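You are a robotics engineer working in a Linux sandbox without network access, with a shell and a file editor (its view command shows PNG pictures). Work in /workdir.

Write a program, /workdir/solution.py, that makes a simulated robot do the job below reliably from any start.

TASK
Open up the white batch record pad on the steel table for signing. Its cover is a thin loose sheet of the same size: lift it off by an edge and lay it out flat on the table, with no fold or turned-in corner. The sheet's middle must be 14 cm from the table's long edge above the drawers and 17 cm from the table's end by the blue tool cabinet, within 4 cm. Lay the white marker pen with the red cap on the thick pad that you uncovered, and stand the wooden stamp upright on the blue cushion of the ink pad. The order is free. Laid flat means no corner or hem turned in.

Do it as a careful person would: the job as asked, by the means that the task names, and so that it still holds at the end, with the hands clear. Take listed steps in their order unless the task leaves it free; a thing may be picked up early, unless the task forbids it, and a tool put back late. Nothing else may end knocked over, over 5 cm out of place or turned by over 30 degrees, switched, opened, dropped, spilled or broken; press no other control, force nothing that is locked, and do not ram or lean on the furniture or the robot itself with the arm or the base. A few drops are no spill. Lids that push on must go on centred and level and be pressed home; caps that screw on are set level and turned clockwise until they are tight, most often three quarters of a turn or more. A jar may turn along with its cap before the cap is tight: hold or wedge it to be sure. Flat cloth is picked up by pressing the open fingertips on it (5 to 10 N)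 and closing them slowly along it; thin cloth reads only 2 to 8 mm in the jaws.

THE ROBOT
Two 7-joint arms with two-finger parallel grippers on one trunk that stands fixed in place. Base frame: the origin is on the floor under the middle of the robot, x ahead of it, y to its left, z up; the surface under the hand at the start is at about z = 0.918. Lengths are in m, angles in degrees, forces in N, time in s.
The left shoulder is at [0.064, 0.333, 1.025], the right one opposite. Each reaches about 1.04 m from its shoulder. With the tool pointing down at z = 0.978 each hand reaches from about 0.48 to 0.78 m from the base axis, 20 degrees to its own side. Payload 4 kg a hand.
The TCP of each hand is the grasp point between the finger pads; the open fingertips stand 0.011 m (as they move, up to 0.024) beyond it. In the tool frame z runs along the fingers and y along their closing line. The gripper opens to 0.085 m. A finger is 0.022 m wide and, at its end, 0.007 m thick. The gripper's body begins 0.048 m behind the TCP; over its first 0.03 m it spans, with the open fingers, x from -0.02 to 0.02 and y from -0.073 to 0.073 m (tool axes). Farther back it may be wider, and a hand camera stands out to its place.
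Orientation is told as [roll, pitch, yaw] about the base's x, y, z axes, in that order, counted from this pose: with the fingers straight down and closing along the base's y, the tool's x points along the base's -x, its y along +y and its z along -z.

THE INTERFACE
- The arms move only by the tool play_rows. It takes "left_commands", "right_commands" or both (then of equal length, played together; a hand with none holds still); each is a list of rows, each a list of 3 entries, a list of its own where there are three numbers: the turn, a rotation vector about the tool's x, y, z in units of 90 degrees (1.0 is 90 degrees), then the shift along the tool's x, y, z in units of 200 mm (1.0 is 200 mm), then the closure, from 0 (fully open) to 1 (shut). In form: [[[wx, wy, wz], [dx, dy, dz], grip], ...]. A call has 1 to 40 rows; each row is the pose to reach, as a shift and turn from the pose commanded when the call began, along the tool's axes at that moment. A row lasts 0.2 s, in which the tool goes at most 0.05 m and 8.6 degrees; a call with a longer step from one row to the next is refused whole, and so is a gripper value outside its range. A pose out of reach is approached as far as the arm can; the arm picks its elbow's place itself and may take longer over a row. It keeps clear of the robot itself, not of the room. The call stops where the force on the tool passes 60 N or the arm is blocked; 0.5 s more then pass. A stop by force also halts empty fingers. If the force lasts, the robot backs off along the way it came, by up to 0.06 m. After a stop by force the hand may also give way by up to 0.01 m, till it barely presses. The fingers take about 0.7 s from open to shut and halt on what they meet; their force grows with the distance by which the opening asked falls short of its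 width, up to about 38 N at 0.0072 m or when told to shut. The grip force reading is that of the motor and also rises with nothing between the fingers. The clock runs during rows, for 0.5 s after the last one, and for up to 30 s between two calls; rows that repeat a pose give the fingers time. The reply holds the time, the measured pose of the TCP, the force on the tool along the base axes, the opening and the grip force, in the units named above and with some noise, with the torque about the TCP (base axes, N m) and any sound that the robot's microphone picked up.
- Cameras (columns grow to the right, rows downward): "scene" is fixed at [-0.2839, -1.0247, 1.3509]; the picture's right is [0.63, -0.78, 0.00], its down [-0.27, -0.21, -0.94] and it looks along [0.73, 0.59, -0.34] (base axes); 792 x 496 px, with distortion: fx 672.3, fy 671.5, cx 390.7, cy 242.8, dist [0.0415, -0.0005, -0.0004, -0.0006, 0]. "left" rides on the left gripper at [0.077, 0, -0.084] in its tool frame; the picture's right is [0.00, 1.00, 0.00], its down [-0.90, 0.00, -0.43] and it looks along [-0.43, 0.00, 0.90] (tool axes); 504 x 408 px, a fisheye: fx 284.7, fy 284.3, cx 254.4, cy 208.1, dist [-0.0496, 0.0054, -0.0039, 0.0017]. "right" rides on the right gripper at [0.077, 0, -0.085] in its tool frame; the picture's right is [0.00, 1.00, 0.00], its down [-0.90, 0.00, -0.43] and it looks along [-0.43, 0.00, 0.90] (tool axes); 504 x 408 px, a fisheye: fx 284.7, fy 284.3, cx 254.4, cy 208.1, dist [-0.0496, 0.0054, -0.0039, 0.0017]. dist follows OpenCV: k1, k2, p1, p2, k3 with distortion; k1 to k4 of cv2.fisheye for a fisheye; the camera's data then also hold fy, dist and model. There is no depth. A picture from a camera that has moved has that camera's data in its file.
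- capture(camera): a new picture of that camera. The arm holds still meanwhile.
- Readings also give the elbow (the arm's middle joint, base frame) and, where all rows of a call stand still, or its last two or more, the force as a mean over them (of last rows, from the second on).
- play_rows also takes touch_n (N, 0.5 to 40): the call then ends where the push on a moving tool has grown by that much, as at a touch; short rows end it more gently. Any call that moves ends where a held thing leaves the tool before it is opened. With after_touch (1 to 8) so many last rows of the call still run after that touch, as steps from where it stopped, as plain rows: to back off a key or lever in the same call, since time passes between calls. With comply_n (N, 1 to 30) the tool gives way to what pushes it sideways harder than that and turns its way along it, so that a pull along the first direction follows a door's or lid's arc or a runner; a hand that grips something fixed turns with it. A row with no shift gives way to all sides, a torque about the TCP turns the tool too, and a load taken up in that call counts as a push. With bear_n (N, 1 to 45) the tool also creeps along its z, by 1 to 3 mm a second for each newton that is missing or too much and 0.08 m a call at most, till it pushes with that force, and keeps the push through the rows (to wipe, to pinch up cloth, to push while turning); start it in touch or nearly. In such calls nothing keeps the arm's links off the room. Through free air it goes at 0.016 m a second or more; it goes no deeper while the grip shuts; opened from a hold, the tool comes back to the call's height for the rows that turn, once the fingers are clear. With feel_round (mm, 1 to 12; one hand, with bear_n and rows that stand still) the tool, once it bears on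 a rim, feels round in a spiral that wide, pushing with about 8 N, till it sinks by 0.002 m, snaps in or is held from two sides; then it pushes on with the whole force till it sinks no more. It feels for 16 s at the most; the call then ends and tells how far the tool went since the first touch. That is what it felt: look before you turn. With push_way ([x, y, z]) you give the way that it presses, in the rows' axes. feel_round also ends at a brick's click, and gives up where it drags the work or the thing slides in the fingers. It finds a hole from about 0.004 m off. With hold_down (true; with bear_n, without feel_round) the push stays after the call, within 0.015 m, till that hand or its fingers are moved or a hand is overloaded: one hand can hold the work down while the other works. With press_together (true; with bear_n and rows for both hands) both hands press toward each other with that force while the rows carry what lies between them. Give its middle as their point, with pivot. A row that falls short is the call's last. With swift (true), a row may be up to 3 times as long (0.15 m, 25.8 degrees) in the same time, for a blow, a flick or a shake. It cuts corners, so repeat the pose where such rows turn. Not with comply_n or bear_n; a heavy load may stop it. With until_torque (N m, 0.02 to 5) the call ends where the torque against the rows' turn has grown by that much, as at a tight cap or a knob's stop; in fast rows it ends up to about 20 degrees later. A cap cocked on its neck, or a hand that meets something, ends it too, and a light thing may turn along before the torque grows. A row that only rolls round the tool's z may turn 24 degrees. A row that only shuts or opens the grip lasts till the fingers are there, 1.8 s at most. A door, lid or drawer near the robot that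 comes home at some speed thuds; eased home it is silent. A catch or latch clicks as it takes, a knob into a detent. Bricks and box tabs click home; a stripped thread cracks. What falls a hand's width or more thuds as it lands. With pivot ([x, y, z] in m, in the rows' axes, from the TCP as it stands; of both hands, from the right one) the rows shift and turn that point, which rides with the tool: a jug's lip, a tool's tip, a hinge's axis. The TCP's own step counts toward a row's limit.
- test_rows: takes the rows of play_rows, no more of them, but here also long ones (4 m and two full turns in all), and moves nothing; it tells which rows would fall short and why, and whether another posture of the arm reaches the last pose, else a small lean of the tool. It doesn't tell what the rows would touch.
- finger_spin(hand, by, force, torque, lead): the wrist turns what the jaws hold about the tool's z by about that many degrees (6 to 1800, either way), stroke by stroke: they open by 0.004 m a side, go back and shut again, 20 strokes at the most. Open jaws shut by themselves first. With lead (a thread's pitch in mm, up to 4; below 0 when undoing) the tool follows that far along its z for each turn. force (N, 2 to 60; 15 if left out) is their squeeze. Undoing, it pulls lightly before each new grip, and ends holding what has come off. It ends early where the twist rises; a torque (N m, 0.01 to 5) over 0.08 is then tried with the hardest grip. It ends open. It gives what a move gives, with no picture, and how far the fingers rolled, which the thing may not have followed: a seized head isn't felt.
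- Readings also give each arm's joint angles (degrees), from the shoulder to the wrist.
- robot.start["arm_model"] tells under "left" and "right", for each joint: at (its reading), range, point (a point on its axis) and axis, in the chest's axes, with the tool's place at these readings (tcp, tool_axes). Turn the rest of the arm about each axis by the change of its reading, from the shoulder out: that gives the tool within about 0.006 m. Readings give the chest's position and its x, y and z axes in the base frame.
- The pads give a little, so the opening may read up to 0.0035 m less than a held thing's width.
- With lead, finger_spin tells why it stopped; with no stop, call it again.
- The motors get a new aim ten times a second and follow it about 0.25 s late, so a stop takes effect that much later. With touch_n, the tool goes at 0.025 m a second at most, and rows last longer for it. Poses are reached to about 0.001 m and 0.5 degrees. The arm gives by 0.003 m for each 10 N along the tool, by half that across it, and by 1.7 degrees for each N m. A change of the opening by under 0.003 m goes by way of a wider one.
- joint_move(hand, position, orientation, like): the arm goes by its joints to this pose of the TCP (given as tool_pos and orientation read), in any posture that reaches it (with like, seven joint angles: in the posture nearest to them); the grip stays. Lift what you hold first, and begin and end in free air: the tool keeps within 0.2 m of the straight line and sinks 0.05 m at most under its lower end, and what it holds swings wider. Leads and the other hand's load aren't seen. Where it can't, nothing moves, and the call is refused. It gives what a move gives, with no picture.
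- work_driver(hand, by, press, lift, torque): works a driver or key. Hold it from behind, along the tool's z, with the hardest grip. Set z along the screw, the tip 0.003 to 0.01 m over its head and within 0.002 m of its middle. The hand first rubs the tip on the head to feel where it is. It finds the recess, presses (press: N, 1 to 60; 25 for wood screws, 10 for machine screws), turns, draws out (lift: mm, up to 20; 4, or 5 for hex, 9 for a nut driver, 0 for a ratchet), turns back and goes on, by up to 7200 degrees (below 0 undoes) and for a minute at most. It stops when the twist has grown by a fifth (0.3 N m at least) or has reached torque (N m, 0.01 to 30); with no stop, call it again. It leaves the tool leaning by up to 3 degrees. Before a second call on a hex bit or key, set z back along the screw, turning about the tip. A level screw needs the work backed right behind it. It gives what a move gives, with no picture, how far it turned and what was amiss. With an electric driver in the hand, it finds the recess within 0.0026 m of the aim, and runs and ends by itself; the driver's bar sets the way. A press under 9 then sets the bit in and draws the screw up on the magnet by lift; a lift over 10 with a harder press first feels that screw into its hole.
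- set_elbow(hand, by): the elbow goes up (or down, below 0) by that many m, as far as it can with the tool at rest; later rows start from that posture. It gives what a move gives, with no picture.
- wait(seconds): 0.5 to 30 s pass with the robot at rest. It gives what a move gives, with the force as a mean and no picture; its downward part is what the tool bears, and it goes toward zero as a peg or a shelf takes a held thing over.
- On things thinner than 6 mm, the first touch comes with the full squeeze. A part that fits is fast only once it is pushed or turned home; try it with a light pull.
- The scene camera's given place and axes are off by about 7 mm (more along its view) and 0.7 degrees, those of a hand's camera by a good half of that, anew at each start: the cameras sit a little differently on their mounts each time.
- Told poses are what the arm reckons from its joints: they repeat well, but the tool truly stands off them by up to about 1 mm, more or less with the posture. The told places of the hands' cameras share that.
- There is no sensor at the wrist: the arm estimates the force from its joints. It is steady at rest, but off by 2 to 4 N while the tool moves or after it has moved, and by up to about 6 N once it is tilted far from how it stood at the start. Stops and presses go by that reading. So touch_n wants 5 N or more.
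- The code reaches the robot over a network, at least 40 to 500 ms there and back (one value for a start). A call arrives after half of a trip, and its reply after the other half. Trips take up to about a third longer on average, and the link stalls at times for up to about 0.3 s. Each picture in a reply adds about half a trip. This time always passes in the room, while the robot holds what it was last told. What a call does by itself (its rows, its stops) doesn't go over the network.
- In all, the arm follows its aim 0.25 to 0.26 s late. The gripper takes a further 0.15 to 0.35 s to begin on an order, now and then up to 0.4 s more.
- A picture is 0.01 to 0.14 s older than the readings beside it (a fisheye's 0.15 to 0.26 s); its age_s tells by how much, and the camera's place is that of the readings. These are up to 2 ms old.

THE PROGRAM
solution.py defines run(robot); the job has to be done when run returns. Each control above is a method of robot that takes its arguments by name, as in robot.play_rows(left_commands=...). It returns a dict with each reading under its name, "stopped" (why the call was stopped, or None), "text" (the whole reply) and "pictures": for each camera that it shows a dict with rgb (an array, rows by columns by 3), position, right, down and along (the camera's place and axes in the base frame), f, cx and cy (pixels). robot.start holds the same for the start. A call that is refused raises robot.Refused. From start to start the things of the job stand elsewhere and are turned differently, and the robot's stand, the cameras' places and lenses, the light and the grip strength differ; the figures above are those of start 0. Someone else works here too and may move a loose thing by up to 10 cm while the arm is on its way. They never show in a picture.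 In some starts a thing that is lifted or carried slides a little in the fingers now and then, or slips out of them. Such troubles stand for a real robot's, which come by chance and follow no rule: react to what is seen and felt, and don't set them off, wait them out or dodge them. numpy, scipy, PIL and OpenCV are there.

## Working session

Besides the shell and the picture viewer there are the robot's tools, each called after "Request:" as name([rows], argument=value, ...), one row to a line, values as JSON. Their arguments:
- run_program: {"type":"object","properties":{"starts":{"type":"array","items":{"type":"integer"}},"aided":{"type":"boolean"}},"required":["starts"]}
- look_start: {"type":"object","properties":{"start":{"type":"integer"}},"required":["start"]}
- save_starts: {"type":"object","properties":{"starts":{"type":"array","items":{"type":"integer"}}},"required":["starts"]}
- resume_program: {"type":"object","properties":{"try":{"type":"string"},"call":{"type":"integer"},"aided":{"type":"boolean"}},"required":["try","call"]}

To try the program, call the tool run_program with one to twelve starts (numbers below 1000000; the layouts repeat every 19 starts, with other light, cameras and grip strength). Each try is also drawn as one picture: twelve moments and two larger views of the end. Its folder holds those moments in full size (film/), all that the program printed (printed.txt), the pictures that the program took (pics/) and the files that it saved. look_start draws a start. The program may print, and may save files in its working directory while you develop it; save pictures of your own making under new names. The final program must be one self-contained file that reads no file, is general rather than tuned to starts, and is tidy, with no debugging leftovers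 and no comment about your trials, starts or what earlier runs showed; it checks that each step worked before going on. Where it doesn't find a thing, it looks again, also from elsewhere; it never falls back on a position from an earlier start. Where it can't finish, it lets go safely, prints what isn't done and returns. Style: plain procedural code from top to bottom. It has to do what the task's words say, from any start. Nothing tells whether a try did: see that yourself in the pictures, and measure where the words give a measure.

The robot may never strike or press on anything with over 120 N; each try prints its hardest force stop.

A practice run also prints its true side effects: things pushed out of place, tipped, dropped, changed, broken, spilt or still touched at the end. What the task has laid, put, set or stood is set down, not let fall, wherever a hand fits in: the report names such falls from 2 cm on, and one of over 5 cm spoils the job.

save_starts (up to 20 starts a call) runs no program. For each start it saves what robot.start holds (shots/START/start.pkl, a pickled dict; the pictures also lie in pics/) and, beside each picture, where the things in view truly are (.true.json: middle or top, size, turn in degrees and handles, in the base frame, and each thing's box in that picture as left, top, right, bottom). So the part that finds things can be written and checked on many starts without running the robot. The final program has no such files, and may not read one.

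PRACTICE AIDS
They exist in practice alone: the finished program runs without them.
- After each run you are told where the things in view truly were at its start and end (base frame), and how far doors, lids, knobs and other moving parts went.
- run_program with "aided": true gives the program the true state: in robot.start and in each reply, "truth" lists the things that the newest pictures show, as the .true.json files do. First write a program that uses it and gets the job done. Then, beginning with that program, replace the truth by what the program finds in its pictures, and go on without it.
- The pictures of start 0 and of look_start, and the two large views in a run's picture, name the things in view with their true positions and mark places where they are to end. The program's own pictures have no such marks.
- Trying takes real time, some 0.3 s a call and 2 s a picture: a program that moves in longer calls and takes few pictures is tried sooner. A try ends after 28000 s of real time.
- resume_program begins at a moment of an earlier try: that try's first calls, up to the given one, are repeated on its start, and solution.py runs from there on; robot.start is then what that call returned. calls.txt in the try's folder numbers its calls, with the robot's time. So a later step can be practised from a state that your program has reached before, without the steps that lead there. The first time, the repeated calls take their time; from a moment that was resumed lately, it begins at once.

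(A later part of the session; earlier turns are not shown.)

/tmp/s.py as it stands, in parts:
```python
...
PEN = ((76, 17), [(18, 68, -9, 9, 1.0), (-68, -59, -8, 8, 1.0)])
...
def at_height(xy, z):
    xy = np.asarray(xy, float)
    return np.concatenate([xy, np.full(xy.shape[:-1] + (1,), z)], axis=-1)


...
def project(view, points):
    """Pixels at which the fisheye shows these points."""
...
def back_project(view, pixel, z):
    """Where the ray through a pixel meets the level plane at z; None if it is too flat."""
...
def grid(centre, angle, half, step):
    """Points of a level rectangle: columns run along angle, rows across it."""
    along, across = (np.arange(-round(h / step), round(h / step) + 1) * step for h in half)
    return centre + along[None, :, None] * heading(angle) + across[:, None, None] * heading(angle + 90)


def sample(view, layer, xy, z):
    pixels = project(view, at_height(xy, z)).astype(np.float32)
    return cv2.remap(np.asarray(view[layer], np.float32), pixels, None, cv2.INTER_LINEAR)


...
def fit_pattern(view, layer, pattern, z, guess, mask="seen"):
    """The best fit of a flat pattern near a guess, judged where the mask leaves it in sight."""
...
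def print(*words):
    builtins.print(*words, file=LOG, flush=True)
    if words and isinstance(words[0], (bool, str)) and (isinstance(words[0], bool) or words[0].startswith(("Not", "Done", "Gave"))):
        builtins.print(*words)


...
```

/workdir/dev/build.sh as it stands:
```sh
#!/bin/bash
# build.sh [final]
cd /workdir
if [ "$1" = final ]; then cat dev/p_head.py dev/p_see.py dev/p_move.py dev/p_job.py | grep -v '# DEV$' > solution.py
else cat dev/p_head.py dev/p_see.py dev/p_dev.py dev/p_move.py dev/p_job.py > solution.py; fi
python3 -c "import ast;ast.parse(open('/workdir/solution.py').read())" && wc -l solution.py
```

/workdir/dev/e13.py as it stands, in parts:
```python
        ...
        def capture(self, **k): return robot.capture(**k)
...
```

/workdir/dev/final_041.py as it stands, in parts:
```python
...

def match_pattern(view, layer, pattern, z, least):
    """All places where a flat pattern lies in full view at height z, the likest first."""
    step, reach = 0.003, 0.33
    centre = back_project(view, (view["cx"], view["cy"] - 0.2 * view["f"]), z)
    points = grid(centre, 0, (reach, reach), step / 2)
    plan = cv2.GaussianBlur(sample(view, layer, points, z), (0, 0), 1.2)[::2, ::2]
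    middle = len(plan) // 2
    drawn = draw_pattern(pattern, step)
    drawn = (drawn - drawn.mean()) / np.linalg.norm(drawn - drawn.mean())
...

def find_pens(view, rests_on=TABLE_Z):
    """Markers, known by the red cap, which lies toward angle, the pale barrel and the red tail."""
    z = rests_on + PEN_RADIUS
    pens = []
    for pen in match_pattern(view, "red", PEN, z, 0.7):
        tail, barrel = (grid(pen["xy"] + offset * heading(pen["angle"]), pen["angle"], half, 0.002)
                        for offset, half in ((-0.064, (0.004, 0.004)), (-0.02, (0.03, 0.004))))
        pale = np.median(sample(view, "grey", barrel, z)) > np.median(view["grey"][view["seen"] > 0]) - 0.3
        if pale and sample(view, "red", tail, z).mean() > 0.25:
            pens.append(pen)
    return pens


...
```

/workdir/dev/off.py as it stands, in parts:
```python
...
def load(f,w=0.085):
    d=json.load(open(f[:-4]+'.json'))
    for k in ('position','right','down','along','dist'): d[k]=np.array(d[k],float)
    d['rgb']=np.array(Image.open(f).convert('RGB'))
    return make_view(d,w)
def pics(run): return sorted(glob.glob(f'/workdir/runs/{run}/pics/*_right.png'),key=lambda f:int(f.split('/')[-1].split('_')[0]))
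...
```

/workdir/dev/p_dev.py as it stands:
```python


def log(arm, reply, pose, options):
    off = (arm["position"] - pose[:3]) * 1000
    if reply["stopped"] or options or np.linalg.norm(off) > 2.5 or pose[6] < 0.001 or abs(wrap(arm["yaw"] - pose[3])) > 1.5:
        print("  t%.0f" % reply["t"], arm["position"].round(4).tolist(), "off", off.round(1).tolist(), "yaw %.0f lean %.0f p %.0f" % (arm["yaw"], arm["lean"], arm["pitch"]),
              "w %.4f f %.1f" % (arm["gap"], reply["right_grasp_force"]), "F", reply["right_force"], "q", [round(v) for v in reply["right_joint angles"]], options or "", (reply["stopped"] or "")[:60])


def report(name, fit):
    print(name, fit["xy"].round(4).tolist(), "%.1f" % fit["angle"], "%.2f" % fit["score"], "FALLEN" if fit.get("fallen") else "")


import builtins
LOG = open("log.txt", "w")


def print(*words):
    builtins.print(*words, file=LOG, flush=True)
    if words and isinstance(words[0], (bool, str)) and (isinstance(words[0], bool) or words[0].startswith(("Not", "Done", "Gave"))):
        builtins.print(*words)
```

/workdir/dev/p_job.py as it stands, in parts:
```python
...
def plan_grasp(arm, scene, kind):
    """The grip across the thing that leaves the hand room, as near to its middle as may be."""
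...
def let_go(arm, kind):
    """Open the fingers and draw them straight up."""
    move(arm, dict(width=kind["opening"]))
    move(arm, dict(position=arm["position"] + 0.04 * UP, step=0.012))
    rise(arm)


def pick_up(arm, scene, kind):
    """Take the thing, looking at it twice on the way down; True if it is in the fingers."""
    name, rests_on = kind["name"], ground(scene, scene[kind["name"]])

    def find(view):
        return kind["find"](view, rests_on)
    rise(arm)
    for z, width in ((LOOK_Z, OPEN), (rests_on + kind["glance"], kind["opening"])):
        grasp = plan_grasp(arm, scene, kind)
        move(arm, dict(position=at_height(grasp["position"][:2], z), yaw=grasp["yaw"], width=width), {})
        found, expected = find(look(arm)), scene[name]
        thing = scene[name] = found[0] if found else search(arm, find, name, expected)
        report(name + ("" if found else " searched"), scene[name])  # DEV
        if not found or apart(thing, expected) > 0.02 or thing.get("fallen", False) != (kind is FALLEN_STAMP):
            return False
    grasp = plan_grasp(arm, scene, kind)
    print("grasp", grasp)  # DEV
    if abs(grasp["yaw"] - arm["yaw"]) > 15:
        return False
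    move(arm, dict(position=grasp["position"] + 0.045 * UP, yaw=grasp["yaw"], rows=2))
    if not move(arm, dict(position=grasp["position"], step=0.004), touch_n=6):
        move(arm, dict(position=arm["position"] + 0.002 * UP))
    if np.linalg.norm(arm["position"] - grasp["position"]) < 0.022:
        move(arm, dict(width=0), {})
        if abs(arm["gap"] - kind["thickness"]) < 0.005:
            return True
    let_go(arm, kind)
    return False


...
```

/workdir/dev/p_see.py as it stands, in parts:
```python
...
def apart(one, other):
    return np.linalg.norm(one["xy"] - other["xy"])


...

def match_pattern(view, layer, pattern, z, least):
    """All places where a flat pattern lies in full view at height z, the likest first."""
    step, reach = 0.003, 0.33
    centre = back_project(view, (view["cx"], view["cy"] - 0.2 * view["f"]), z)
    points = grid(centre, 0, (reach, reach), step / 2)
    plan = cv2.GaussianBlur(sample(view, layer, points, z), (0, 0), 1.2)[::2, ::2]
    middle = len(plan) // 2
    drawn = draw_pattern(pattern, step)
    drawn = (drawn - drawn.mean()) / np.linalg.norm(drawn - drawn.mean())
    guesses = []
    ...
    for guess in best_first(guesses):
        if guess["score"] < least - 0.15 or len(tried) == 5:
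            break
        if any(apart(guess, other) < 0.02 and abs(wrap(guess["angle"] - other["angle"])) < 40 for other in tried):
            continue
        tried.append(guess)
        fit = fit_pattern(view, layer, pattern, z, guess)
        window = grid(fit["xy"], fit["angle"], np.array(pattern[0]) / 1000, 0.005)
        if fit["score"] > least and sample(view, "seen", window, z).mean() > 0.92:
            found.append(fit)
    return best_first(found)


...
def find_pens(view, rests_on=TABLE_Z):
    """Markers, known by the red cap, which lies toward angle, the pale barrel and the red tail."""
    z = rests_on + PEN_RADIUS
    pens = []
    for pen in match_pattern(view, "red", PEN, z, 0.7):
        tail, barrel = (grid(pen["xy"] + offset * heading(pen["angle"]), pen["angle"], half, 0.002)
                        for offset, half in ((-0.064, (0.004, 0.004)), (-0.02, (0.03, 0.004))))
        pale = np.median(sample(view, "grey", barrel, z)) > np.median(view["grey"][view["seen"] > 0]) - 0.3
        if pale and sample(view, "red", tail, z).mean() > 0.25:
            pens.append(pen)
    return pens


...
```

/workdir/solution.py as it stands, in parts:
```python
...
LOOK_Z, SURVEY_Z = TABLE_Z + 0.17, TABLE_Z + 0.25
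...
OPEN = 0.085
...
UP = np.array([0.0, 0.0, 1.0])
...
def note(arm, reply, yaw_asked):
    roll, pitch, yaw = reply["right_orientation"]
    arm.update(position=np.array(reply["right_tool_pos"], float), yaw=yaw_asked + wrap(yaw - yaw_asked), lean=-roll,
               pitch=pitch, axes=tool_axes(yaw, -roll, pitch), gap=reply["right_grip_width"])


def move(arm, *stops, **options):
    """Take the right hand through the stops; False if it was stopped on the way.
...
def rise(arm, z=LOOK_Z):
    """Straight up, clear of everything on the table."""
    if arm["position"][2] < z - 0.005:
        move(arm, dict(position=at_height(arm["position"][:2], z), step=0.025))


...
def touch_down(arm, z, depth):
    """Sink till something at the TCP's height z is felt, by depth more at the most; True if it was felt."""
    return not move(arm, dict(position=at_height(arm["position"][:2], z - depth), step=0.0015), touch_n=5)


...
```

Request:
resume_program(try="041_start206", call=44, aided=true)

```text
start 206: the program ran to its end; ended at 78 s after 2 calls; force stops 0; side effects: batch sheet is still touched; picture: runs/042_start206/film.png
truly, at the start (base frame, m): batch record sheet middle [0.37, -0.58, 0.925], its own corners [[0.318, -0.506, 0.925], [0.318, -0.654, 0.925], [0.423, -0.654, 0.925], [0.423, -0.506, 0.925]], 100% lying open; steel table top [0.47, -0.07, 0.918], turned 0.0 degrees; marker pen middle [0.346, -0.404, 0.927], turned -58.0 degrees; batch record pad middle [0.37, -0.58, 0.921], turned 90.0 degrees; rubber stamp middle [0.659, -0.358, 0.957], turned 60.0 degrees; ink pad top [0.387, -0.157, 0.932], turned 48.0 degrees; ink pad middle [0.36, -0.133, 0.926], turned 48.0 degrees; gold cap middle [0.56, -0.09, 1.007], turned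 -103.0 degrees; gold cap middle [0.571, 0.03, 1.007], turned -75.0 degrees; sample bottle middle [0.56, -0.09, 0.964], turned -103.0 degrees; reject bottle middle [0.571, 0.03, 0.964], turned -75.0 degrees; gold cap middle [0.659, -0.021, 1.007], turned -75.0 degrees; sample bottle middle [0.659, -0.021, 0.964], turned -75.0 degrees; white bottle middle [0.58, 0.159, 0.964], turned -99.0 degrees; gold cap middle [0.671, 0.109, 1.007], turned -108.0 degrees; white bottle middle [0.671, 0.109, 0.964], turned -108.0 degrees
truly, at the end (base frame, m): batch record sheet middle [0.37, -0.58, 0.925], its own corners [[0.318, -0.506, 0.925], [0.318, -0.654, 0.925], [0.423, -0.654, 0.925], [0.423, -0.506, 0.925]], 100% lying open; steel table top [0.47, -0.07, 0.918], turned 0.0 degrees; marker pen middle [0.346, -0.404, 0.927], turned -58.0 degrees; batch record pad middle [0.37, -0.58, 0.921], turned 90.0 degrees; rubber stamp middle [0.659, -0.358, 0.957], turned 60.0 degrees; ink pad top [0.387, -0.157, 0.932], turned 48.0 degrees; jog button middle [0.557, -0.595, 0.982], slid to -0.0 (shut 0.0, open 0.004); stop button middle [0.557, -0.53, 0.982], slid to -0.0 (shut 0.0, open 0.004); counter reset button middle [0.557, -0.66, 0.982], slid to -0.0 (shut 0.0, open 0.004); start button middle [0.557, -0.465, 0.982], slid to -0.0 (shut 0.0, open 0.004); carton belt switch middle [0.559, -0.72, 0.986], turned to 0.0 degrees (shut 0.0, open 90.0); direction switch middle [0.645, -0.565, 0.986], turned to 0.0 degrees (shut 0.0, open 90.0); speed dial middle [0.645, -0.475, 0.986], turned to 45.0 degrees (shut 0.0, open 90.0); gold cap middle [0.562, 0.271, 1.007], turned -114.0 degrees; gold cap middle [0.546, 0.421, 1.011], turned -89.0 degrees; emergency stop middle [0.569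, -0.84, 1.005], slid to 0.0 (shut 0.0, open 0.008)
truly, parts that move: start button slides from 0 (shut) to 4 (open) mm: -0 at the start, -0 to -0 on the way, -0 at the end; stop button slides from 0 (shut) to 4 (open) mm: -0 at the start, -0 to -0 on the way, -0 at the end; speed dial turns from 0 (shut) to 90 (open) degrees: 45 at the start, 45 to 45 on the way, 45 at the end; jog button slides from 0 (shut) to 4 (open) mm: -0 at the start, -0 to -0 on the way, -0 at the end; direction switch turns from 0 (shut) to 90 (open) degrees: 0 at the start, 0 to 0 on the way, 0 at the end; counter reset button slides from 0 (shut) to 4 (open) mm: -0 at the start, -0 to -0 on the way, -0 at the end; carton belt switch turns from 0 (shut) to 90 (open) degrees: 0 at the start, 0 to 0 on the way, 0 at the end; emergency stop slides from 0 (shut) to 8 (open) mm: 0 at the start, 0 to 0 on the way, 0 at the end
{'t': 76.3, 'right_tool_pos': [0.3685, -0.579, 0.9499], 'right_force': [0.0, 0.9, 2.0], 'right_grip_width': 0.0, 'right_grasp_force': 28.9, 'stopped': "stopped in row 8 (right hand): the force on the tool changed by as much as was asked; the commanded pose now lies on the row's line, as far along as the tool got"}
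{'name': 'batch record sheet', 'centre': [0.37, -0.58, 0.925], 'top_z': 0.926, 'own_corners': [[0.318, -0.506, 0.925], [0.318, -0.654, 0.925], [0.423, -0.654, 0.925], [0.423, -0.506, 0.925]]}
{'name': 'batch record pad', 'centre': [0.37, -0.58, 0.921], 'size': [0.148, 0.105, 0.007]}
[0.3685, -0.579, 0.9499] [-0.1, 0.8, 2.0]
```

Request:
resume_program(try="041_start206", call=46, aided=true)

```text
start 206: the program ran to its end; ended at 82 s after 2 calls; force stops 0; side effects: batch sheet is still touched; picture: runs/043_start206/film.png
truly, at the start (base frame, m): batch record sheet middle [0.37, -0.58, 0.925], its own corners [[0.318, -0.506, 0.925], [0.318, -0.654, 0.925], [0.423, -0.654, 0.925], [0.423, -0.506, 0.925]], 100% lying open; steel table top [0.47, -0.07, 0.918], turned 0.0 degrees; marker pen middle [0.346, -0.404, 0.927], turned -58.0 degrees; batch record pad middle [0.37, -0.58, 0.921], turned 90.0 degrees; rubber stamp middle [0.659, -0.358, 0.957], turned 60.0 degrees; ink pad top [0.387, -0.157, 0.932], turned 48.0 degrees; ink pad middle [0.36, -0.133, 0.926], turned 48.0 degrees; gold cap middle [0.56, -0.09, 1.007], turned -103.0 degrees; gold cap middle [0.571, 0.03, 1.007], turned -75.0 degrees; sample bottle middle [0.56, -0.09, 0.964], turned -103.0 degrees; reject bottle middle [0.571, 0.03, 0.964], turned -75.0 degrees; gold cap middle [0.659, -0.021, 1.007], turned -75.0 degrees; sample bottle middle [0.659, -0.021, 0.964], turned -75.0 degrees; white bottle middle [0.58, 0.159, 0.964], turned -99.0 degrees; gold cap middle [0.671, 0.109, 1.007], turned -108.0 degrees; white bottle middle [0.671, 0.109, 0.964], turned -108.0 degrees
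truly, at the end (base frame, m): batch record sheet middle [0.371, -0.58, 0.931], its own corners [[0.32, -0.509, 0.949], [0.319, -0.654, 0.935], [0.423, -0.654, 0.929], [0.422, -0.506, 0.926]], 99% lying open; steel table top [0.47, -0.07, 0.918], turned 0.0 degrees; marker pen middle [0.346, -0.404, 0.927], turned -58.0 degrees; batch record pad middle [0.37, -0.58, 0.921], turned 90.0 degrees; rubber stamp middle [0.659, -0.358, 0.957], turned 60.0 degrees; ink pad top [0.387, -0.157, 0.932], turned 48.0 degrees; jog button middle [0.557, -0.595, 0.982], slid to -0.0 (shut 0.0, open 0.004); stop button middle [0.557, -0.53, 0.982], slid to -0.0 (shut 0.0, open 0.004); counter reset button middle [0.557, -0.66, 0.982], slid to -0.0 (shut 0.0, open 0.004); start button middle [0.557, -0.465, 0.982], slid to -0.0 (shut 0.0, open 0.004); carton belt switch middle [0.559, -0.72, 0.986], turned to 0.0 degrees (shut 0.0, open 90.0); direction switch middle [0.645, -0.565, 0.986], turned to 0.0 degrees (shut 0.0, open 90.0); speed dial middle [0.645, -0.475, 0.986], turned to 45.0 degrees (shut 0.0, open 90.0); gold cap middle [0.562, 0.271, 1.007], turned -114.0 degrees; gold cap middle [0.546, 0.421, 1.011], turned -89.0 degrees; emergency stop middle [0.569, -0.84, 1.005], slid to 0.0 (shut 0.0, open 0.008)
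truly, parts that move: jog button slides from 0 (shut) to 4 (open) mm: -0 at the start, -0 to -0 on the way, -0 at the end; stop button slides from 0 (shut) to 4 (open) mm: -0 at the start, -0 to -0 on the way, -0 at the end; counter reset button slides from 0 (shut) to 4 (open) mm: -0 at the start, -0 to -0 on the way, -0 at the end; start button slides from 0 (shut) to 4 (open) mm: -0 at the start, -0 to -0 on the way, -0 at the end; carton belt switch turns from 0 (shut) to 90 (open) degrees: 0 at the start, 0 to 0 on the way, 0 at the end; direction switch turns from 0 (shut) to 90 (open) degrees: 0 at the start, 0 to 0 on the way, 0 at the end; speed dial turns from 0 (shut) to 90 (open) degrees: 45 at the start, 45 to 45 on the way, 45 at the end; emergency stop slides from 0 (shut) to 8 (open) mm: 0 at the start, 0 to 0 on the way, 0 at the end
{'t': 80.3, 'right_tool_pos': [0.3688, -0.5792, 0.9507], 'right_force': [-0.5, -0.9, 2.8], 'right_grip_width': 0.0, 'right_grasp_force': 28.9, 'stopped': "stopped in row 7 (right hand): the force on the tool changed by as much as was asked; the commanded pose now lies on the row's line, as far along as the tool got"}
{'name': 'batch record sheet', 'centre': [0.371, -0.58, 0.931], 'top_z': 0.949, 'own_corners': [[0.32, -0.509, 0.949], [0.319, -0.654, 0.935], [0.423, -0.654, 0.929], [0.422, -0.506, 0.927]]}
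{'name': 'batch record pad', 'centre': [0.37, -0.58, 0.921], 'size': [0.148, 0.105, 0.007]}
[0.3688, -0.5793, 0.9506] [-0.5, -1.2, 2.6]
```

Request:
resume_program(try="041_start206", call=47, aided=true)

```text
start 206: the program ran to its end; ended at 86 s after 2 calls; force stops 0; side effects: batch sheet is still touched; picture: runs/044_start206/film.png
truly, at the start (base frame, m): batch record sheet middle [0.37, -0.58, 0.925], its own corners [[0.318, -0.506, 0.925], [0.318, -0.654, 0.925], [0.423, -0.654, 0.925], [0.423, -0.506, 0.925]], 100% lying open; steel table top [0.47, -0.07, 0.918], turned 0.0 degrees; marker pen middle [0.346, -0.404, 0.927], turned -58.0 degrees; batch record pad middle [0.37, -0.58, 0.921], turned 90.0 degrees; rubber stamp middle [0.659, -0.358, 0.957], turned 60.0 degrees; ink pad top [0.387, -0.157, 0.932], turned 48.0 degrees; ink pad middle [0.36, -0.133, 0.926], turned 48.0 degrees; gold cap middle [0.56, -0.09, 1.007], turned -103.0 degrees; gold cap middle [0.571, 0.03, 1.007], turned -75.0 degrees; sample bottle middle [0.56, -0.09, 0.964], turned -103.0 degrees; reject bottle middle [0.571, 0.03, 0.964], turned -75.0 degrees; gold cap middle [0.659, -0.021, 1.007], turned -75.0 degrees; sample bottle middle [0.659, -0.021, 0.964], turned -75.0 degrees; white bottle middle [0.58, 0.159, 0.964], turned -99.0 degrees; gold cap middle [0.671, 0.109, 1.007], turned -108.0 degrees; white bottle middle [0.671, 0.109, 0.964], turned -108.0 degrees
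truly, at the end (base frame, m): batch record sheet middle [0.355, -0.61, 0.931], its own corners [[0.304, -0.539, 0.949], [0.303, -0.684, 0.936], [0.407, -0.684, 0.929], [0.406, -0.536, 0.927]], 100% lying open; steel table top [0.47, -0.07, 0.918], turned 0.0 degrees; marker pen middle [0.346, -0.404, 0.927], turned -58.0 degrees; batch record pad middle [0.37, -0.58, 0.921], turned 90.0 degrees; rubber stamp middle [0.659, -0.358, 0.957], turned 60.0 degrees; ink pad top [0.387, -0.157, 0.932], turned 48.0 degrees; jog button middle [0.557, -0.595, 0.982], slid to -0.0 (shut 0.0, open 0.004); counter reset button middle [0.557, -0.66, 0.982], slid to -0.0 (shut 0.0, open 0.004); stop button middle [0.557, -0.53, 0.982], slid to -0.0 (shut 0.0, open 0.004); carton belt switch middle [0.559, -0.72, 0.986], turned to 0.0 degrees (shut 0.0, open 90.0); start button middle [0.557, -0.465, 0.982], slid to -0.0 (shut 0.0, open 0.004); direction switch middle [0.645, -0.565, 0.986], turned to 0.0 degrees (shut 0.0, open 90.0); gold cap middle [0.562, 0.271, 1.007], turned -114.0 degrees; gold cap middle [0.546, 0.421, 1.011], turned -89.0 degrees; emergency stop middle [0.569, -0.84, 1.005], slid to 0.0 (shut 0.0, open 0.008); speed dial middle [0.645, -0.475, 0.986], turned to 45.0 degrees (shut 0.0, open 90.0)
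truly, parts that move: jog button slides from 0 (shut) to 4 (open) mm: -0 at the start, -0 to -0 on the way, -0 at the end; stop button slides from 0 (shut) to 4 (open) mm: -0 at the start, -0 to -0 on the way, -0 at the end; counter reset button slides from 0 (shut) to 4 (open) mm: -0 at the start, -0 to -0 on the way, -0 at the end; start button slides from 0 (shut) to 4 (open) mm: -0 at the start, -0 to -0 on the way, -0 at the end; carton belt switch turns from 0 (shut) to 90 (open) degrees: 0 at the start, 0 to 0 on the way, 0 at the end; direction switch turns from 0 (shut) to 90 (open) degrees: 0 at the start, 0 to 0 on the way, 0 at the end; speed dial turns from 0 (shut) to 90 (open) degrees: 45 at the start, 45 to 45 on the way, 45 at the end; emergency stop slides from 0 (shut) to 8 (open) mm: 0 at the start, 0 to 0 on the way, 0 at the end
{'t': 83.9, 'right_tool_pos': [0.3533, -0.6089, 0.9506], 'right_force': [1.3, 1.6, 3.2], 'right_grip_width': 0.0, 'right_grasp_force': 28.9, 'stopped': None}
{'name': 'batch record sheet', 'centre': [0.355, -0.61, 0.931], 'top_z': 0.949, 'own_corners': [[0.304, -0.539, 0.949], [0.303, -0.684, 0.936], [0.407, -0.684, 0.928], [0.407, -0.536, 0.928]]}
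{'name': 'batch record pad', 'centre': [0.37, -0.58, 0.921], 'size': [0.148, 0.105, 0.007]}
[0.3531, -0.6092, 0.9506] [0.6, 1.6, 3.6]
```

```bash
cd /workdir
cat > dev/e23.py <<'E'

def run(robot):
    say = builtins.print
    arm = dict(robot=robot, width=0, camera_shift=np.zeros(3))
    note(arm, robot.start, 90)
    def state(tag):
        r = robot.capture(camera="right")
        t = [t for t in r["truth"] if t["name"] == "batch record sheet"][0]
        say(tag, "tcp %.4f" % arm["position"][2], t["centre"], "corners", [round(1000 * (c[2] - 0.925)) for c in t["own_corners"]])
    move(arm, dict(position=arm["position"] + 0.02 * UP, step=0.005))
    state("lifted")
    move(arm, dict(width=OPEN))
    state("open")
    for i in range(8):
        robot.wait(seconds=5)
        state("wait %d" % (5 * i + 5))
E
dev/build.sh; cat dev/e23.py >> solution.py
```

```text
891 solution.py
```

Request:
resume_program(try="041_start206", call=47, aided=true)

```text
start 206: the program ran to its end; ended at 134 s after 20 calls; force stops 0; side effects: batch sheet is still touched; picture: runs/045_start206/film.png
truly, at the start (base frame, m): batch record sheet middle [0.37, -0.58, 0.925], its own corners [[0.318, -0.506, 0.925], [0.318, -0.654, 0.925], [0.423, -0.654, 0.925], [0.423, -0.506, 0.925]], 100% lying open; steel table top [0.47, -0.07, 0.918], turned 0.0 degrees; marker pen middle [0.346, -0.404, 0.927], turned -58.0 degrees; batch record pad middle [0.37, -0.58, 0.921], turned 90.0 degrees; rubber stamp middle [0.659, -0.358, 0.957], turned 60.0 degrees; ink pad top [0.387, -0.157, 0.932], turned 48.0 degrees; ink pad middle [0.36, -0.133, 0.926], turned 48.0 degrees; gold cap middle [0.56, -0.09, 1.007], turned -103.0 degrees; gold cap middle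 [0.571, 0.03, 1.007], turned -75.0 degrees; sample bottle middle [0.56, -0.09, 0.964], turned -103.0 degrees; reject bottle middle [0.571, 0.03, 0.964], turned -75.0 degrees; gold cap middle [0.659, -0.021, 1.007], turned -75.0 degrees; sample bottle middle [0.659, -0.021, 0.964], turned -75.0 degrees; white bottle middle [0.58, 0.159, 0.964], turned -99.0 degrees; gold cap middle [0.671, 0.109, 1.007], turned -108.0 degrees; white bottle middle [0.671, 0.109, 0.964], turned -108.0 degrees
truly, at the end (base frame, m): batch record sheet middle [0.312, -0.61, 0.961], its own corners [[0.266, -0.539, 0.991], [0.262, -0.685, 0.971], [0.366, -0.682, 0.954], [0.36, -0.535, 0.944]], 96% lying open; steel table top [0.47, -0.07, 0.918], turned 0.0 degrees; marker pen middle [0.346, -0.404, 0.927], turned -58.0 degrees; batch record pad middle [0.37, -0.58, 0.921], turned 90.0 degrees; rubber stamp middle [0.659, -0.358, 0.957], turned 60.0 degrees; ink pad top [0.387, -0.157, 0.932], turned 48.0 degrees; jog button middle [0.557, -0.595, 0.982], slid to -0.0 (shut 0.0, open 0.004); counter reset button middle [0.557, -0.66, 0.982], slid to -0.0 (shut 0.0, open 0.004); stop button middle [0.557, -0.53, 0.982], slid to -0.0 (shut 0.0, open 0.004); carton belt switch middle [0.559, -0.72, 0.986], turned to 0.0 degrees (shut 0.0, open 90.0); start button middle [0.557, -0.465, 0.982], slid to -0.0 (shut 0.0, open 0.004); direction switch middle [0.645, -0.565, 0.986], turned to 0.0 degrees (shut 0.0, open 90.0); gold cap middle [0.562, 0.271, 1.007], turned -114.0 degrees; gold cap middle [0.546, 0.421, 1.011], turned -89.0 degrees; emergency stop middle [0.569, -0.84, 1.005], slid to 0.0 (shut 0.0, open 0.008); speed dial middle [0.645, -0.475, 0.986], turned to 45.0 degrees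 (shut 0.0, open 90.0)
truly, parts that move: jog button slides from 0 (shut) to 4 (open) mm: -0 at the start, -0 to -0 on the way, -0 at the end; stop button slides from 0 (shut) to 4 (open) mm: -0 at the start, -0 to -0 on the way, -0 at the end; counter reset button slides from 0 (shut) to 4 (open) mm: -0 at the start, -0 to -0 on the way, -0 at the end; start button slides from 0 (shut) to 4 (open) mm: -0 at the start, -0 to -0 on the way, -0 at the end; carton belt switch turns from 0 (shut) to 90 (open) degrees: 0 at the start, 0 to 0 on the way, 0 at the end; direction switch turns from 0 (shut) to 90 (open) degrees: 0 at the start, 0 to 0 on the way, 0 at the end; speed dial turns from 0 (shut) to 90 (open) degrees: 45 at the start, 45 to 45 on the way, 45 at the end; emergency stop slides from 0 (shut) to 8 (open) mm: 0 at the start, 0 to 0 on the way, 0 at the end
lifted tcp 0.9696 [0.356, -0.61, 0.948] corners [52, 33, 17, 7]
open tcp 0.9692 [0.312, -0.61, 0.961] corners [66, 46, 29, 19]
wait 5 tcp 0.9692 [0.312, -0.61, 0.961] corners [66, 46, 29, 19]
wait 10 tcp 0.9692 [0.312, -0.61, 0.961] corners [66, 46, 29, 19]
wait 15 tcp 0.9692 [0.312, -0.61, 0.961] corners [66, 46, 29, 19]
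wait 20 tcp 0.9692 [0.312, -0.61, 0.961] corners [66, 46, 29, 19]
wait 25 tcp 0.9692 [0.312, -0.61, 0.961] corners [66, 46, 29, 19]
wait 30 tcp 0.9692 [0.312, -0.61, 0.961] corners [66, 46, 29, 19]
wait 35 tcp 0.9692 [0.312, -0.61, 0.961] corners [66, 46, 29, 19]
wait 40 tcp 0.9692 [0.312, -0.61, 0.961] corners [66, 46, 29, 19]
```

View /workdir/runs/041_start201/film.png

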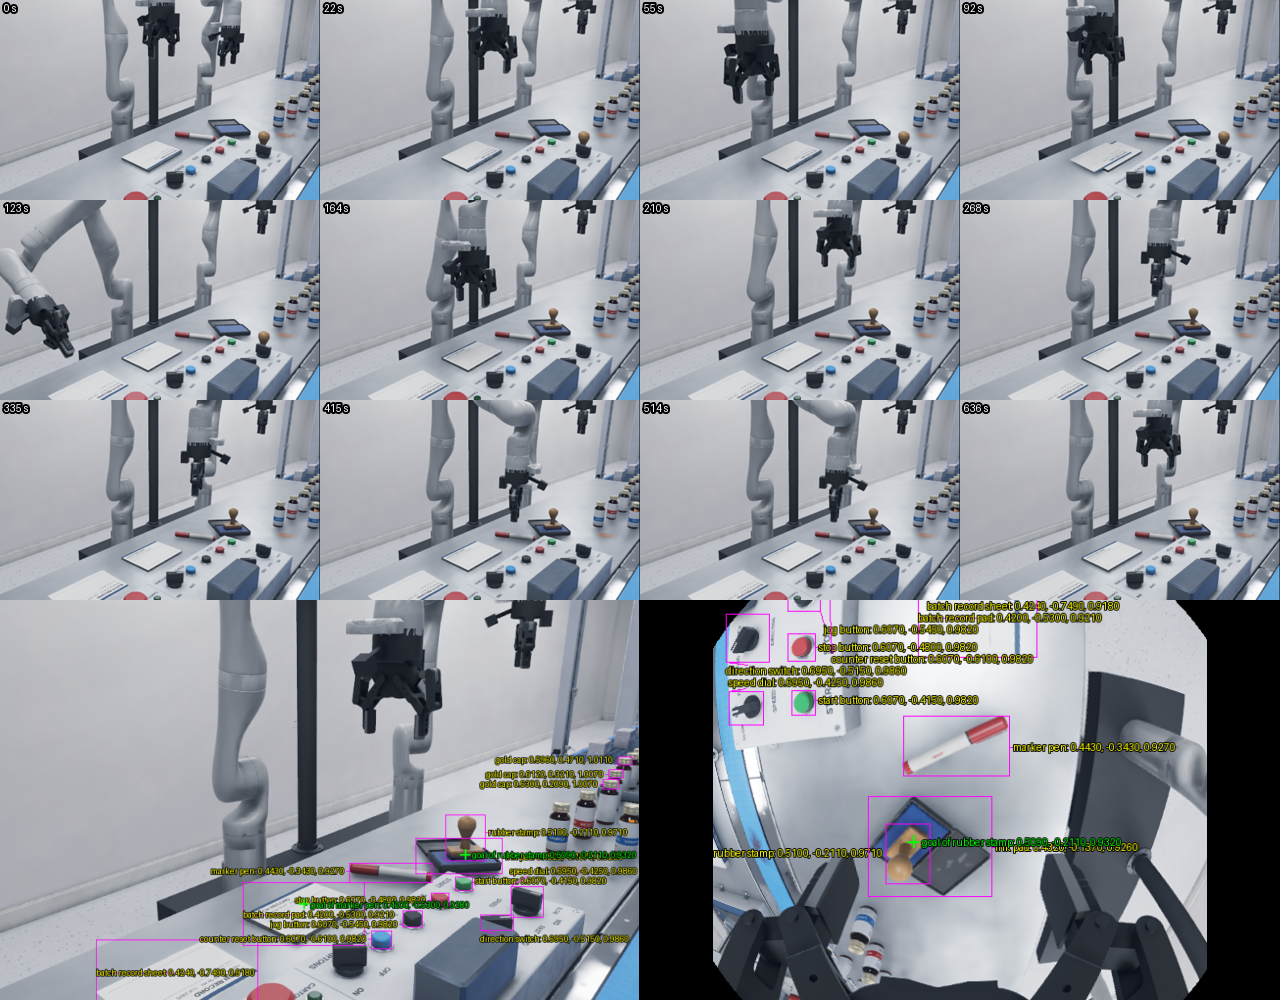

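```bash
cd /workdir; cat dev/off.py; python3 - <<'E'
import sys,glob,json,numpy as np
sys.path.insert(0,'dev')
from PIL import Image
ns={}; exec(open('dev/final_041.py').read(),ns)
fs=sorted(glob.glob('runs/041_start201/pics/*_right.json'))
print(len(fs), json.load(open(fs[30])).keys())
for f in fs[1:14:2]+fs[26:42]:
    d=json.load(open(f))
    p={k:(np.array(v,float) if isinstance(v,list) else v) for k,v in d.items()}
    p['rgb']=np.array(Image.open(f.replace('.json','.png')).convert('RGB'))
    if 'f' not in p: p['f']=p['fx']
    v=ns['make_view'](p,0.085 if p['position'][2]>1.12 else 0.034)
    raw=ns['match_pattern'](v,'red',ns['PEN'],0.927,0.55)
    print(f[-14:-11],p['position'].round(3),'yaw',round(np.degrees(np.arctan2(-p['right'][0],p['right'][1])))%360,'pens',[(x['xy'].round(3).tolist(),round(x['angle']),round(x['score'],2)) for x in ns['find_pens'](v)],'raw',[(x['xy'].round(3).tolist(),round(x['angle']),round(x['score'],2)) for x in raw])
E
```

```text
import json,glob,sys,time,pickle
from PIL import Image
exec(open('/workdir/dev/p_head.py').read()+open('/workdir/dev/p_see.py').read()+open('/workdir/dev/p_dev.py').read().split('import builtins')[0]+open('/workdir/dev/p_move.py').read()+open('/workdir/dev/p_job.py').read())
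def load(f,w=0.085):
    d=json.load(open(f[:-4]+'.json'))
    for k in ('position','right','down','along','dist'): d[k]=np.array(d[k],float)
    d['rgb']=np.array(Image.open(f).convert('RGB'))
    return make_view(d,w)
def pics(run): return sorted(glob.glob(f'/workdir/runs/{run}/pics/*_right.png'),key=lambda f:int(f.split('/')[-1].split('_')[0]))
def cloud_pic(run):
    V=[load(f) for f in pics(run)[1:14]]
    sh=[l for l in open(f"/workdir/runs/{run}/log.txt") if l.startswith("calib")][-1].split("]")[0].split("[")[1].split()[2:]
    for v in V: v["position"]+=tool_axes(90)@np.array(sh,float)
    t0=time.time(); C=find_obstacles(V); print(run,len(C),time.time()-t0)
    G=grid(np.array([0.5,-0.33]),0,(0.33,0.48),0.0015)
    acc=0;n=1e-6
    for v in V[::2]:
        v['r']=v['rgb']; s=sample(v,'seen',G,TABLE_Z)[...,None]/(1e-4+np.linalg.norm(G-v['position'][:2],axis=2)[...,None]**2)**3
        acc=acc+sample(v,'r',G,TABLE_Z)*s; n=n+s
    im=np.ascontiguousarray((acc/n)[...,::-1].astype(np.uint8))
    for p in C:
        c=((p[:2]-G[0,0])/0.0015).round().astype(int)
        col=cv2.applyColorMap(np.uint8([[min(255,(p[2]-TABLE_Z)/0.12*255)]]),cv2.COLORMAP_JET)[0,0].tolist()
        cv2.circle(im,tuple(c.tolist()),1,col,-1)
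    return im[::-1]
if __name__=='__main__':
    cv2.imwrite('/workdir/dev/m.png',np.hstack([cloud_pic(r) for r in sys.argv[1:]]))
142 dict_keys(['position', 'right', 'down', 'along', 'f', 'cx', 'cy', 'fy', 'dist', 'model', 'age_s'])
005 [ 0.419 -0.068  1.253] yaw 90 pens [] raw [([0.653, 0.05], 125, np.float64(0.61)), ([0.656, 0.047], 126, np.float64(0.61))]
009 [ 0.448 -0.167  1.253] yaw 90 pens [] raw []
014 [ 0.498 -0.267  1.252] yaw 90 pens [([0.448, -0.346], -154, np.float64(0.93)), ([0.448, -0.346], -154, np.float64(0.93)), ([0.448, -0.346], -154, np.float64(0.93))] raw [([0.448, -0.346], -154, np.float64(0.93)), ([0.448, -0.346], -154, np.float64(0.93)), ([0.448, -0.346], -154, np.float64(0.93))]
019 [ 0.42  -0.367  1.254] yaw 90 pens [([0.451, -0.345], -154, np.float64(0.94))] raw [([0.451, -0.345], -154, np.float64(0.94)), ([0.372, -0.383], 26, np.float64(0.89)), ([0.372, -0.383], 26, np.float64(0.89))]
023 [ 0.449 -0.467  1.253] yaw 90 pens [([0.451, -0.345], -154, np.float64(0.94)), ([0.451, -0.345], -154, np.float64(0.94))] raw [([0.451, -0.345], -154, np.float64(0.94)), ([0.451, -0.345], -154, np.float64(0.94)), ([0.372, -0.382], 25, np.float64(0.9)), ([0.372, -0.382], 26, np.float64(0.9)), ([0.69, -0.493], 168, np.float64(0.61))]
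028 [ 0.5   -0.567  1.252] yaw 90 pens [([0.452, -0.345], -154, np.float64(0.91)), ([0.452, -0.345], -154, np.float64(0.91))] raw [([0.452, -0.345], -154, np.float64(0.91)), ([0.452, -0.345], -154, np.float64(0.91)), ([0.373, -0.384], 27, np.float64(0.85)), ([0.373, -0.384], 27, np.float64(0.85)), ([0.374, -0.385], 29, np.float64(0.85))]
033 [ 0.42  -0.668  1.252] yaw 90 pens [([0.452, -0.345], -155, np.float64(0.87)), ([0.452, -0.345], -155, np.float64(0.87))] raw [([0.452, -0.345], -155, np.float64(0.87)), ([0.452, -0.345], -155, np.float64(0.87)), ([0.372, -0.38], 23, np.float64(0.83))]
096 [ 0.559 -0.155  1.093] yaw 228 pens [] raw []
103 [ 0.559 -0.155  1.172] yaw 228 pens [([0.434, -0.34], -154, np.float64(0.89))] raw [([0.434, -0.34], -154, np.float64(0.89)), ([0.427, -0.333], -142, np.float64(0.8)), ([0.436, -0.351], -167, np.float64(0.75))]
106 [ 0.419 -0.607  1.174] yaw 90 pens [([0.452, -0.344], -155, np.float64(0.83))] raw [([0.452, -0.344], -155, np.float64(0.83)), ([0.633, -0.464], 29, np.float64(0.7))]
108 [ 0.511 -0.312  1.174] yaw 205 pens [([0.438, -0.338], -154, np.float64(0.93)), ([0.438, -0.338], -154, np.float64(0.93))] raw [([0.438, -0.338], -154, np.float64(0.93)), ([0.438, -0.338], -154, np.float64(0.93)), ([0.358, -0.376], 25, np.float64(0.89)), ([0.607, -0.482], -60, np.float64(0.66))]
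110 [ 0.508 -0.312  1.093] yaw 206 pens [] raw []
114 [ 0.44  -0.422  1.252] yaw 90 pens [([0.451, -0.345], -154, np.float64(0.95))] raw [([0.451, -0.345], -154, np.float64(0.95)), ([0.372, -0.383], 26, np.float64(0.9)), ([0.372, -0.383], 26, np.float64(0.9)), ([0.613, -0.476], -25, np.float64(0.62))]
116 [ 0.419 -0.608  1.172] yaw 90 pens [([0.452, -0.344], -155, np.float64(0.83))] raw [([0.452, -0.344], -155, np.float64(0.83)), ([0.634, -0.461], 26, np.float64(0.7))]
119 [ 0.512 -0.312  1.173] yaw 206 pens [([0.438, -0.338], -154, np.float64(0.93)), ([0.438, -0.338], -154, np.float64(0.93))] raw [([0.438, -0.338], -154, np.float64(0.93)), ([0.438, -0.338], -154, np.float64(0.93)), ([0.358, -0.377], 26, np.float64(0.9)), ([0.607, -0.481], -61, np.float64(0.66))]
121 [ 0.51  -0.314  1.092] yaw 206 pens [] raw []
124 [ 0.44  -0.422  1.253] yaw 90 pens [([0.451, -0.345], -154, np.float64(0.95)), ([0.451, -0.345], -154, np.float64(0.95))] raw [([0.451, -0.345], -154, np.float64(0.95)), ([0.451, -0.345], -154, np.float64(0.95)), ([0.372, -0.383], 26, np.float64(0.9)), ([0.613, -0.476], -24, np.float64(0.62))]
127 [ 0.417 -0.608  1.171] yaw 90 pens [([0.452, -0.344], -155, np.float64(0.84))] raw [([0.452, -0.344], -155, np.float64(0.84)), ([0.635, -0.464], 31, np.float64(0.69))]
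129 [ 0.511 -0.311  1.173] yaw 206 pens [([0.438, -0.338], -154, np.float64(0.93))] raw [([0.438, -0.338], -154, np.float64(0.93)), ([0.358, -0.376], 26, np.float64(0.9)), ([0.358, -0.376], 26, np.float64(0.9)), ([0.608, -0.484], -60, np.float64(0.66))]
131 [ 0.508 -0.312  1.092] yaw 206 pens [] raw []
135 [ 0.44  -0.422  1.252] yaw 90 pens [([0.451, -0.345], -154, np.float64(0.95))] raw [([0.451, -0.345], -154, np.float64(0.95)), ([0.372, -0.383], 26, np.float64(0.9)), ([0.372, -0.383], 26, np.float64(0.9)), ([0.612, -0.476], -24, np.float64(0.62))]
137 [ 0.418 -0.608  1.173] yaw 90 pens [([0.452, -0.344], -155, np.float64(0.84))] raw [([0.452, -0.344], -155, np.float64(0.84)), ([0.63, -0.466], 31, np.float64(0.7))]
139 [ 0.512 -0.311  1.173] yaw 206 pens [([0.438, -0.338], -154, np.float64(0.93)), ([0.438, -0.338], -154, np.float64(0.93))] raw [([0.438, -0.338], -154, np.float64(0.93)), ([0.438, -0.338], -154, np.float64(0.93)), ([0.358, -0.377], 26, np.float64(0.9)), ([0.605, -0.482], -58, np.float64(0.66))]
```

```bash
cd /workdir; python3 - <<'E'
exec(open('dev/off.py').read().split("def cloud_pic")[0])
out=[]
for f in ('runs/041_start201/pics/110_right.png',):
    v=load(f,0.034)
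    g=dict(xy=np.array([0.44,-0.339]),angle=-154)
    fit=fit_pattern(v,'red',PEN,0.927,g); w=grid(fit['xy'],fit['angle'],np.array(PEN[0])/1000,0.005)
    print(fit, 'seen',sample(v,'seen',w,0.927).mean(), 'centre',back_project(v,(v['cx'],v['cy']-0.2*v['f']),0.927))
    im=v['rgb'].copy(); 
    c,_=cv2.findContours(v['seen'],cv2.RETR_LIST,cv2.CHAIN_APPROX_NONE); cv2.drawContours(im,c,-1,(0,255,0),1)
    for p in project(v,at_height(np.vstack([w[0],w[-1]]),0.927)): cv2.circle(im,tuple(p.round().astype(int).tolist()),1,(255,255,0),-1)
    out+=[im,np.dstack([(v['red']*255).astype(np.uint8)]*3)]
Image.fromarray(np.hstack(out)).save('dev/m.png')
E
```

```text
{'xy': array([ 0.43745203, -0.33848745]), 'angle': np.float64(-153.83969279784424), 'score': np.float64(0.8983846306800842)} seen 0.8986175 centre [ 0.47170645 -0.32961157]
```

View /workdir/dev/m.png

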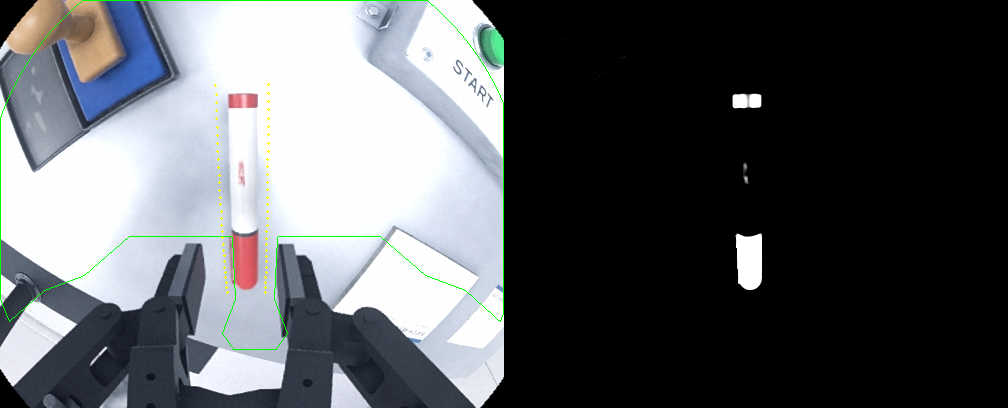

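```bash
cd /workdir
python3 - <<'E'
p='dev/p_see.py'; s=open(p).read()
def rep(a,b):
    global s
    assert s.count(a)==1,a
    s=s.replace(a,b)
rep('''def match_pattern(view, layer, pattern, z, least):
    """All places where a flat pattern lies in full view at height z, the likest first."""''','''def match_pattern(view, layer, pattern, z, least, in_view=0.92):
    """All places where a flat pattern lies at height z with this share of it in view, the likest first."""''')
rep('.mean() > 0.92:','.mean() > in_view:')
rep('match_pattern(view, "red", PEN, z, 0.7):','match_pattern(view, "red", PEN, z, 0.7, in_view=0.75):')
open(p,'w').write(s)
p='dev/p_job.py'; s=open(p).read()
rep('''def pick_up(arm, scene, kind):
''','''def hover(arm, grasp, z, width):
    """Bring the hand over the grip at this height; a long shift or turn is made higher up."""
    xy = grasp["position"][:2]
    stop = dict(position=at_height(xy, z), yaw=grasp["yaw"], width=width)
    if np.linalg.norm(xy - arm["position"][:2]) > 0.025 or abs(grasp["yaw"] - arm["yaw"]) > 15:
        rise(arm)
        move(arm, dict(stop, position=at_height(xy, LOOK_Z)))
    move(arm, stop, {})


def pick_up(arm, scene, kind):
''')
rep('''    rise(arm)
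    for z, width in ((LOOK_Z, OPEN), (rests_on + kind["glance"], kind["opening"])):
        grasp = plan_grasp(arm, scene, kind)
        move(arm, dict(position=at_height(grasp["position"][:2], z), yaw=grasp["yaw"], width=width), {})
''','''    for z, width in ((LOOK_Z, OPEN), (rests_on + kind["glance"], kind["opening"])):
        hover(arm, plan_grasp(arm, scene, kind), z, width)
''')
rep('''        if not found or apart(thing, expected) > 0.02 or thing.get''','''        if apart(thing, expected) > 0.02 or thing.get''')
rep('''    if abs(grasp["yaw"] - arm["yaw"]) > 15:
        return False
    move(arm, dict(position=grasp["position"] + 0.045 * UP, yaw=grasp["yaw"], rows=2))
''','''    hover(arm, grasp, grasp["position"][2] + 0.045, kind["opening"])
''')
open(p,'w').write(s)
E
cat > dev/e24.py <<'E'

def run(robot):
    say = builtins.print
    arm = dict(robot=robot, width=0, camera_shift=np.zeros(3))
    note(arm, robot.start, 90)
    rng = np.random.default_rng(SEED)
    def sheet():
        r = robot.capture(camera="right")
        return [t for t in r["truth"] if t["name"] == "batch record sheet"][0]
    def up(t):
        return round(1000 * (t["top_z"] - 0.926))
    contact = 0.9499
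    centre = np.array(sheet()["centre"][:2])
    for name, count in PLAN:
        out = []
        for i in range(count):
            xy = centre + rng.uniform(-SPREAD, SPREAD, 2)
            move(arm, dict(position=at_height(xy, contact + 0.006), rows=2), {})
            if name == "hard":
                move(arm, dict(position=at_height(xy, contact - 0.012), step=0.003), touch_n=12)
            elif name == "now":
                touch_down(arm, contact, 0.008)
            else:
                move(arm, dict(position=at_height(xy, contact - 0.0007), step=0.001), {})
            z = arm["position"][2]
            move(arm, dict(position=arm["position"] + 0.008 * UP, step=0.001))
            t = sheet()
            out.append("%.1f%s" % (1000 * (z - contact), "^%d" % up(t) if up(t) > 0 else ""))
            if up(t) > 6:
                say(name, " ".join(out), "SNAG at", (1000 * (xy - centre)).round(1))
                return
            centre = np.array(t["centre"][:2])
        say(name, " ".join(out))
E
dev/build.sh; cat dev/e24.py >> solution.py; echo 'SEED, SPREAD, PLAN = 1, 0.012, [("light", 25), ("now", 25), ("hard", 25)]' >> solution.py
```

```text
897 solution.py
```

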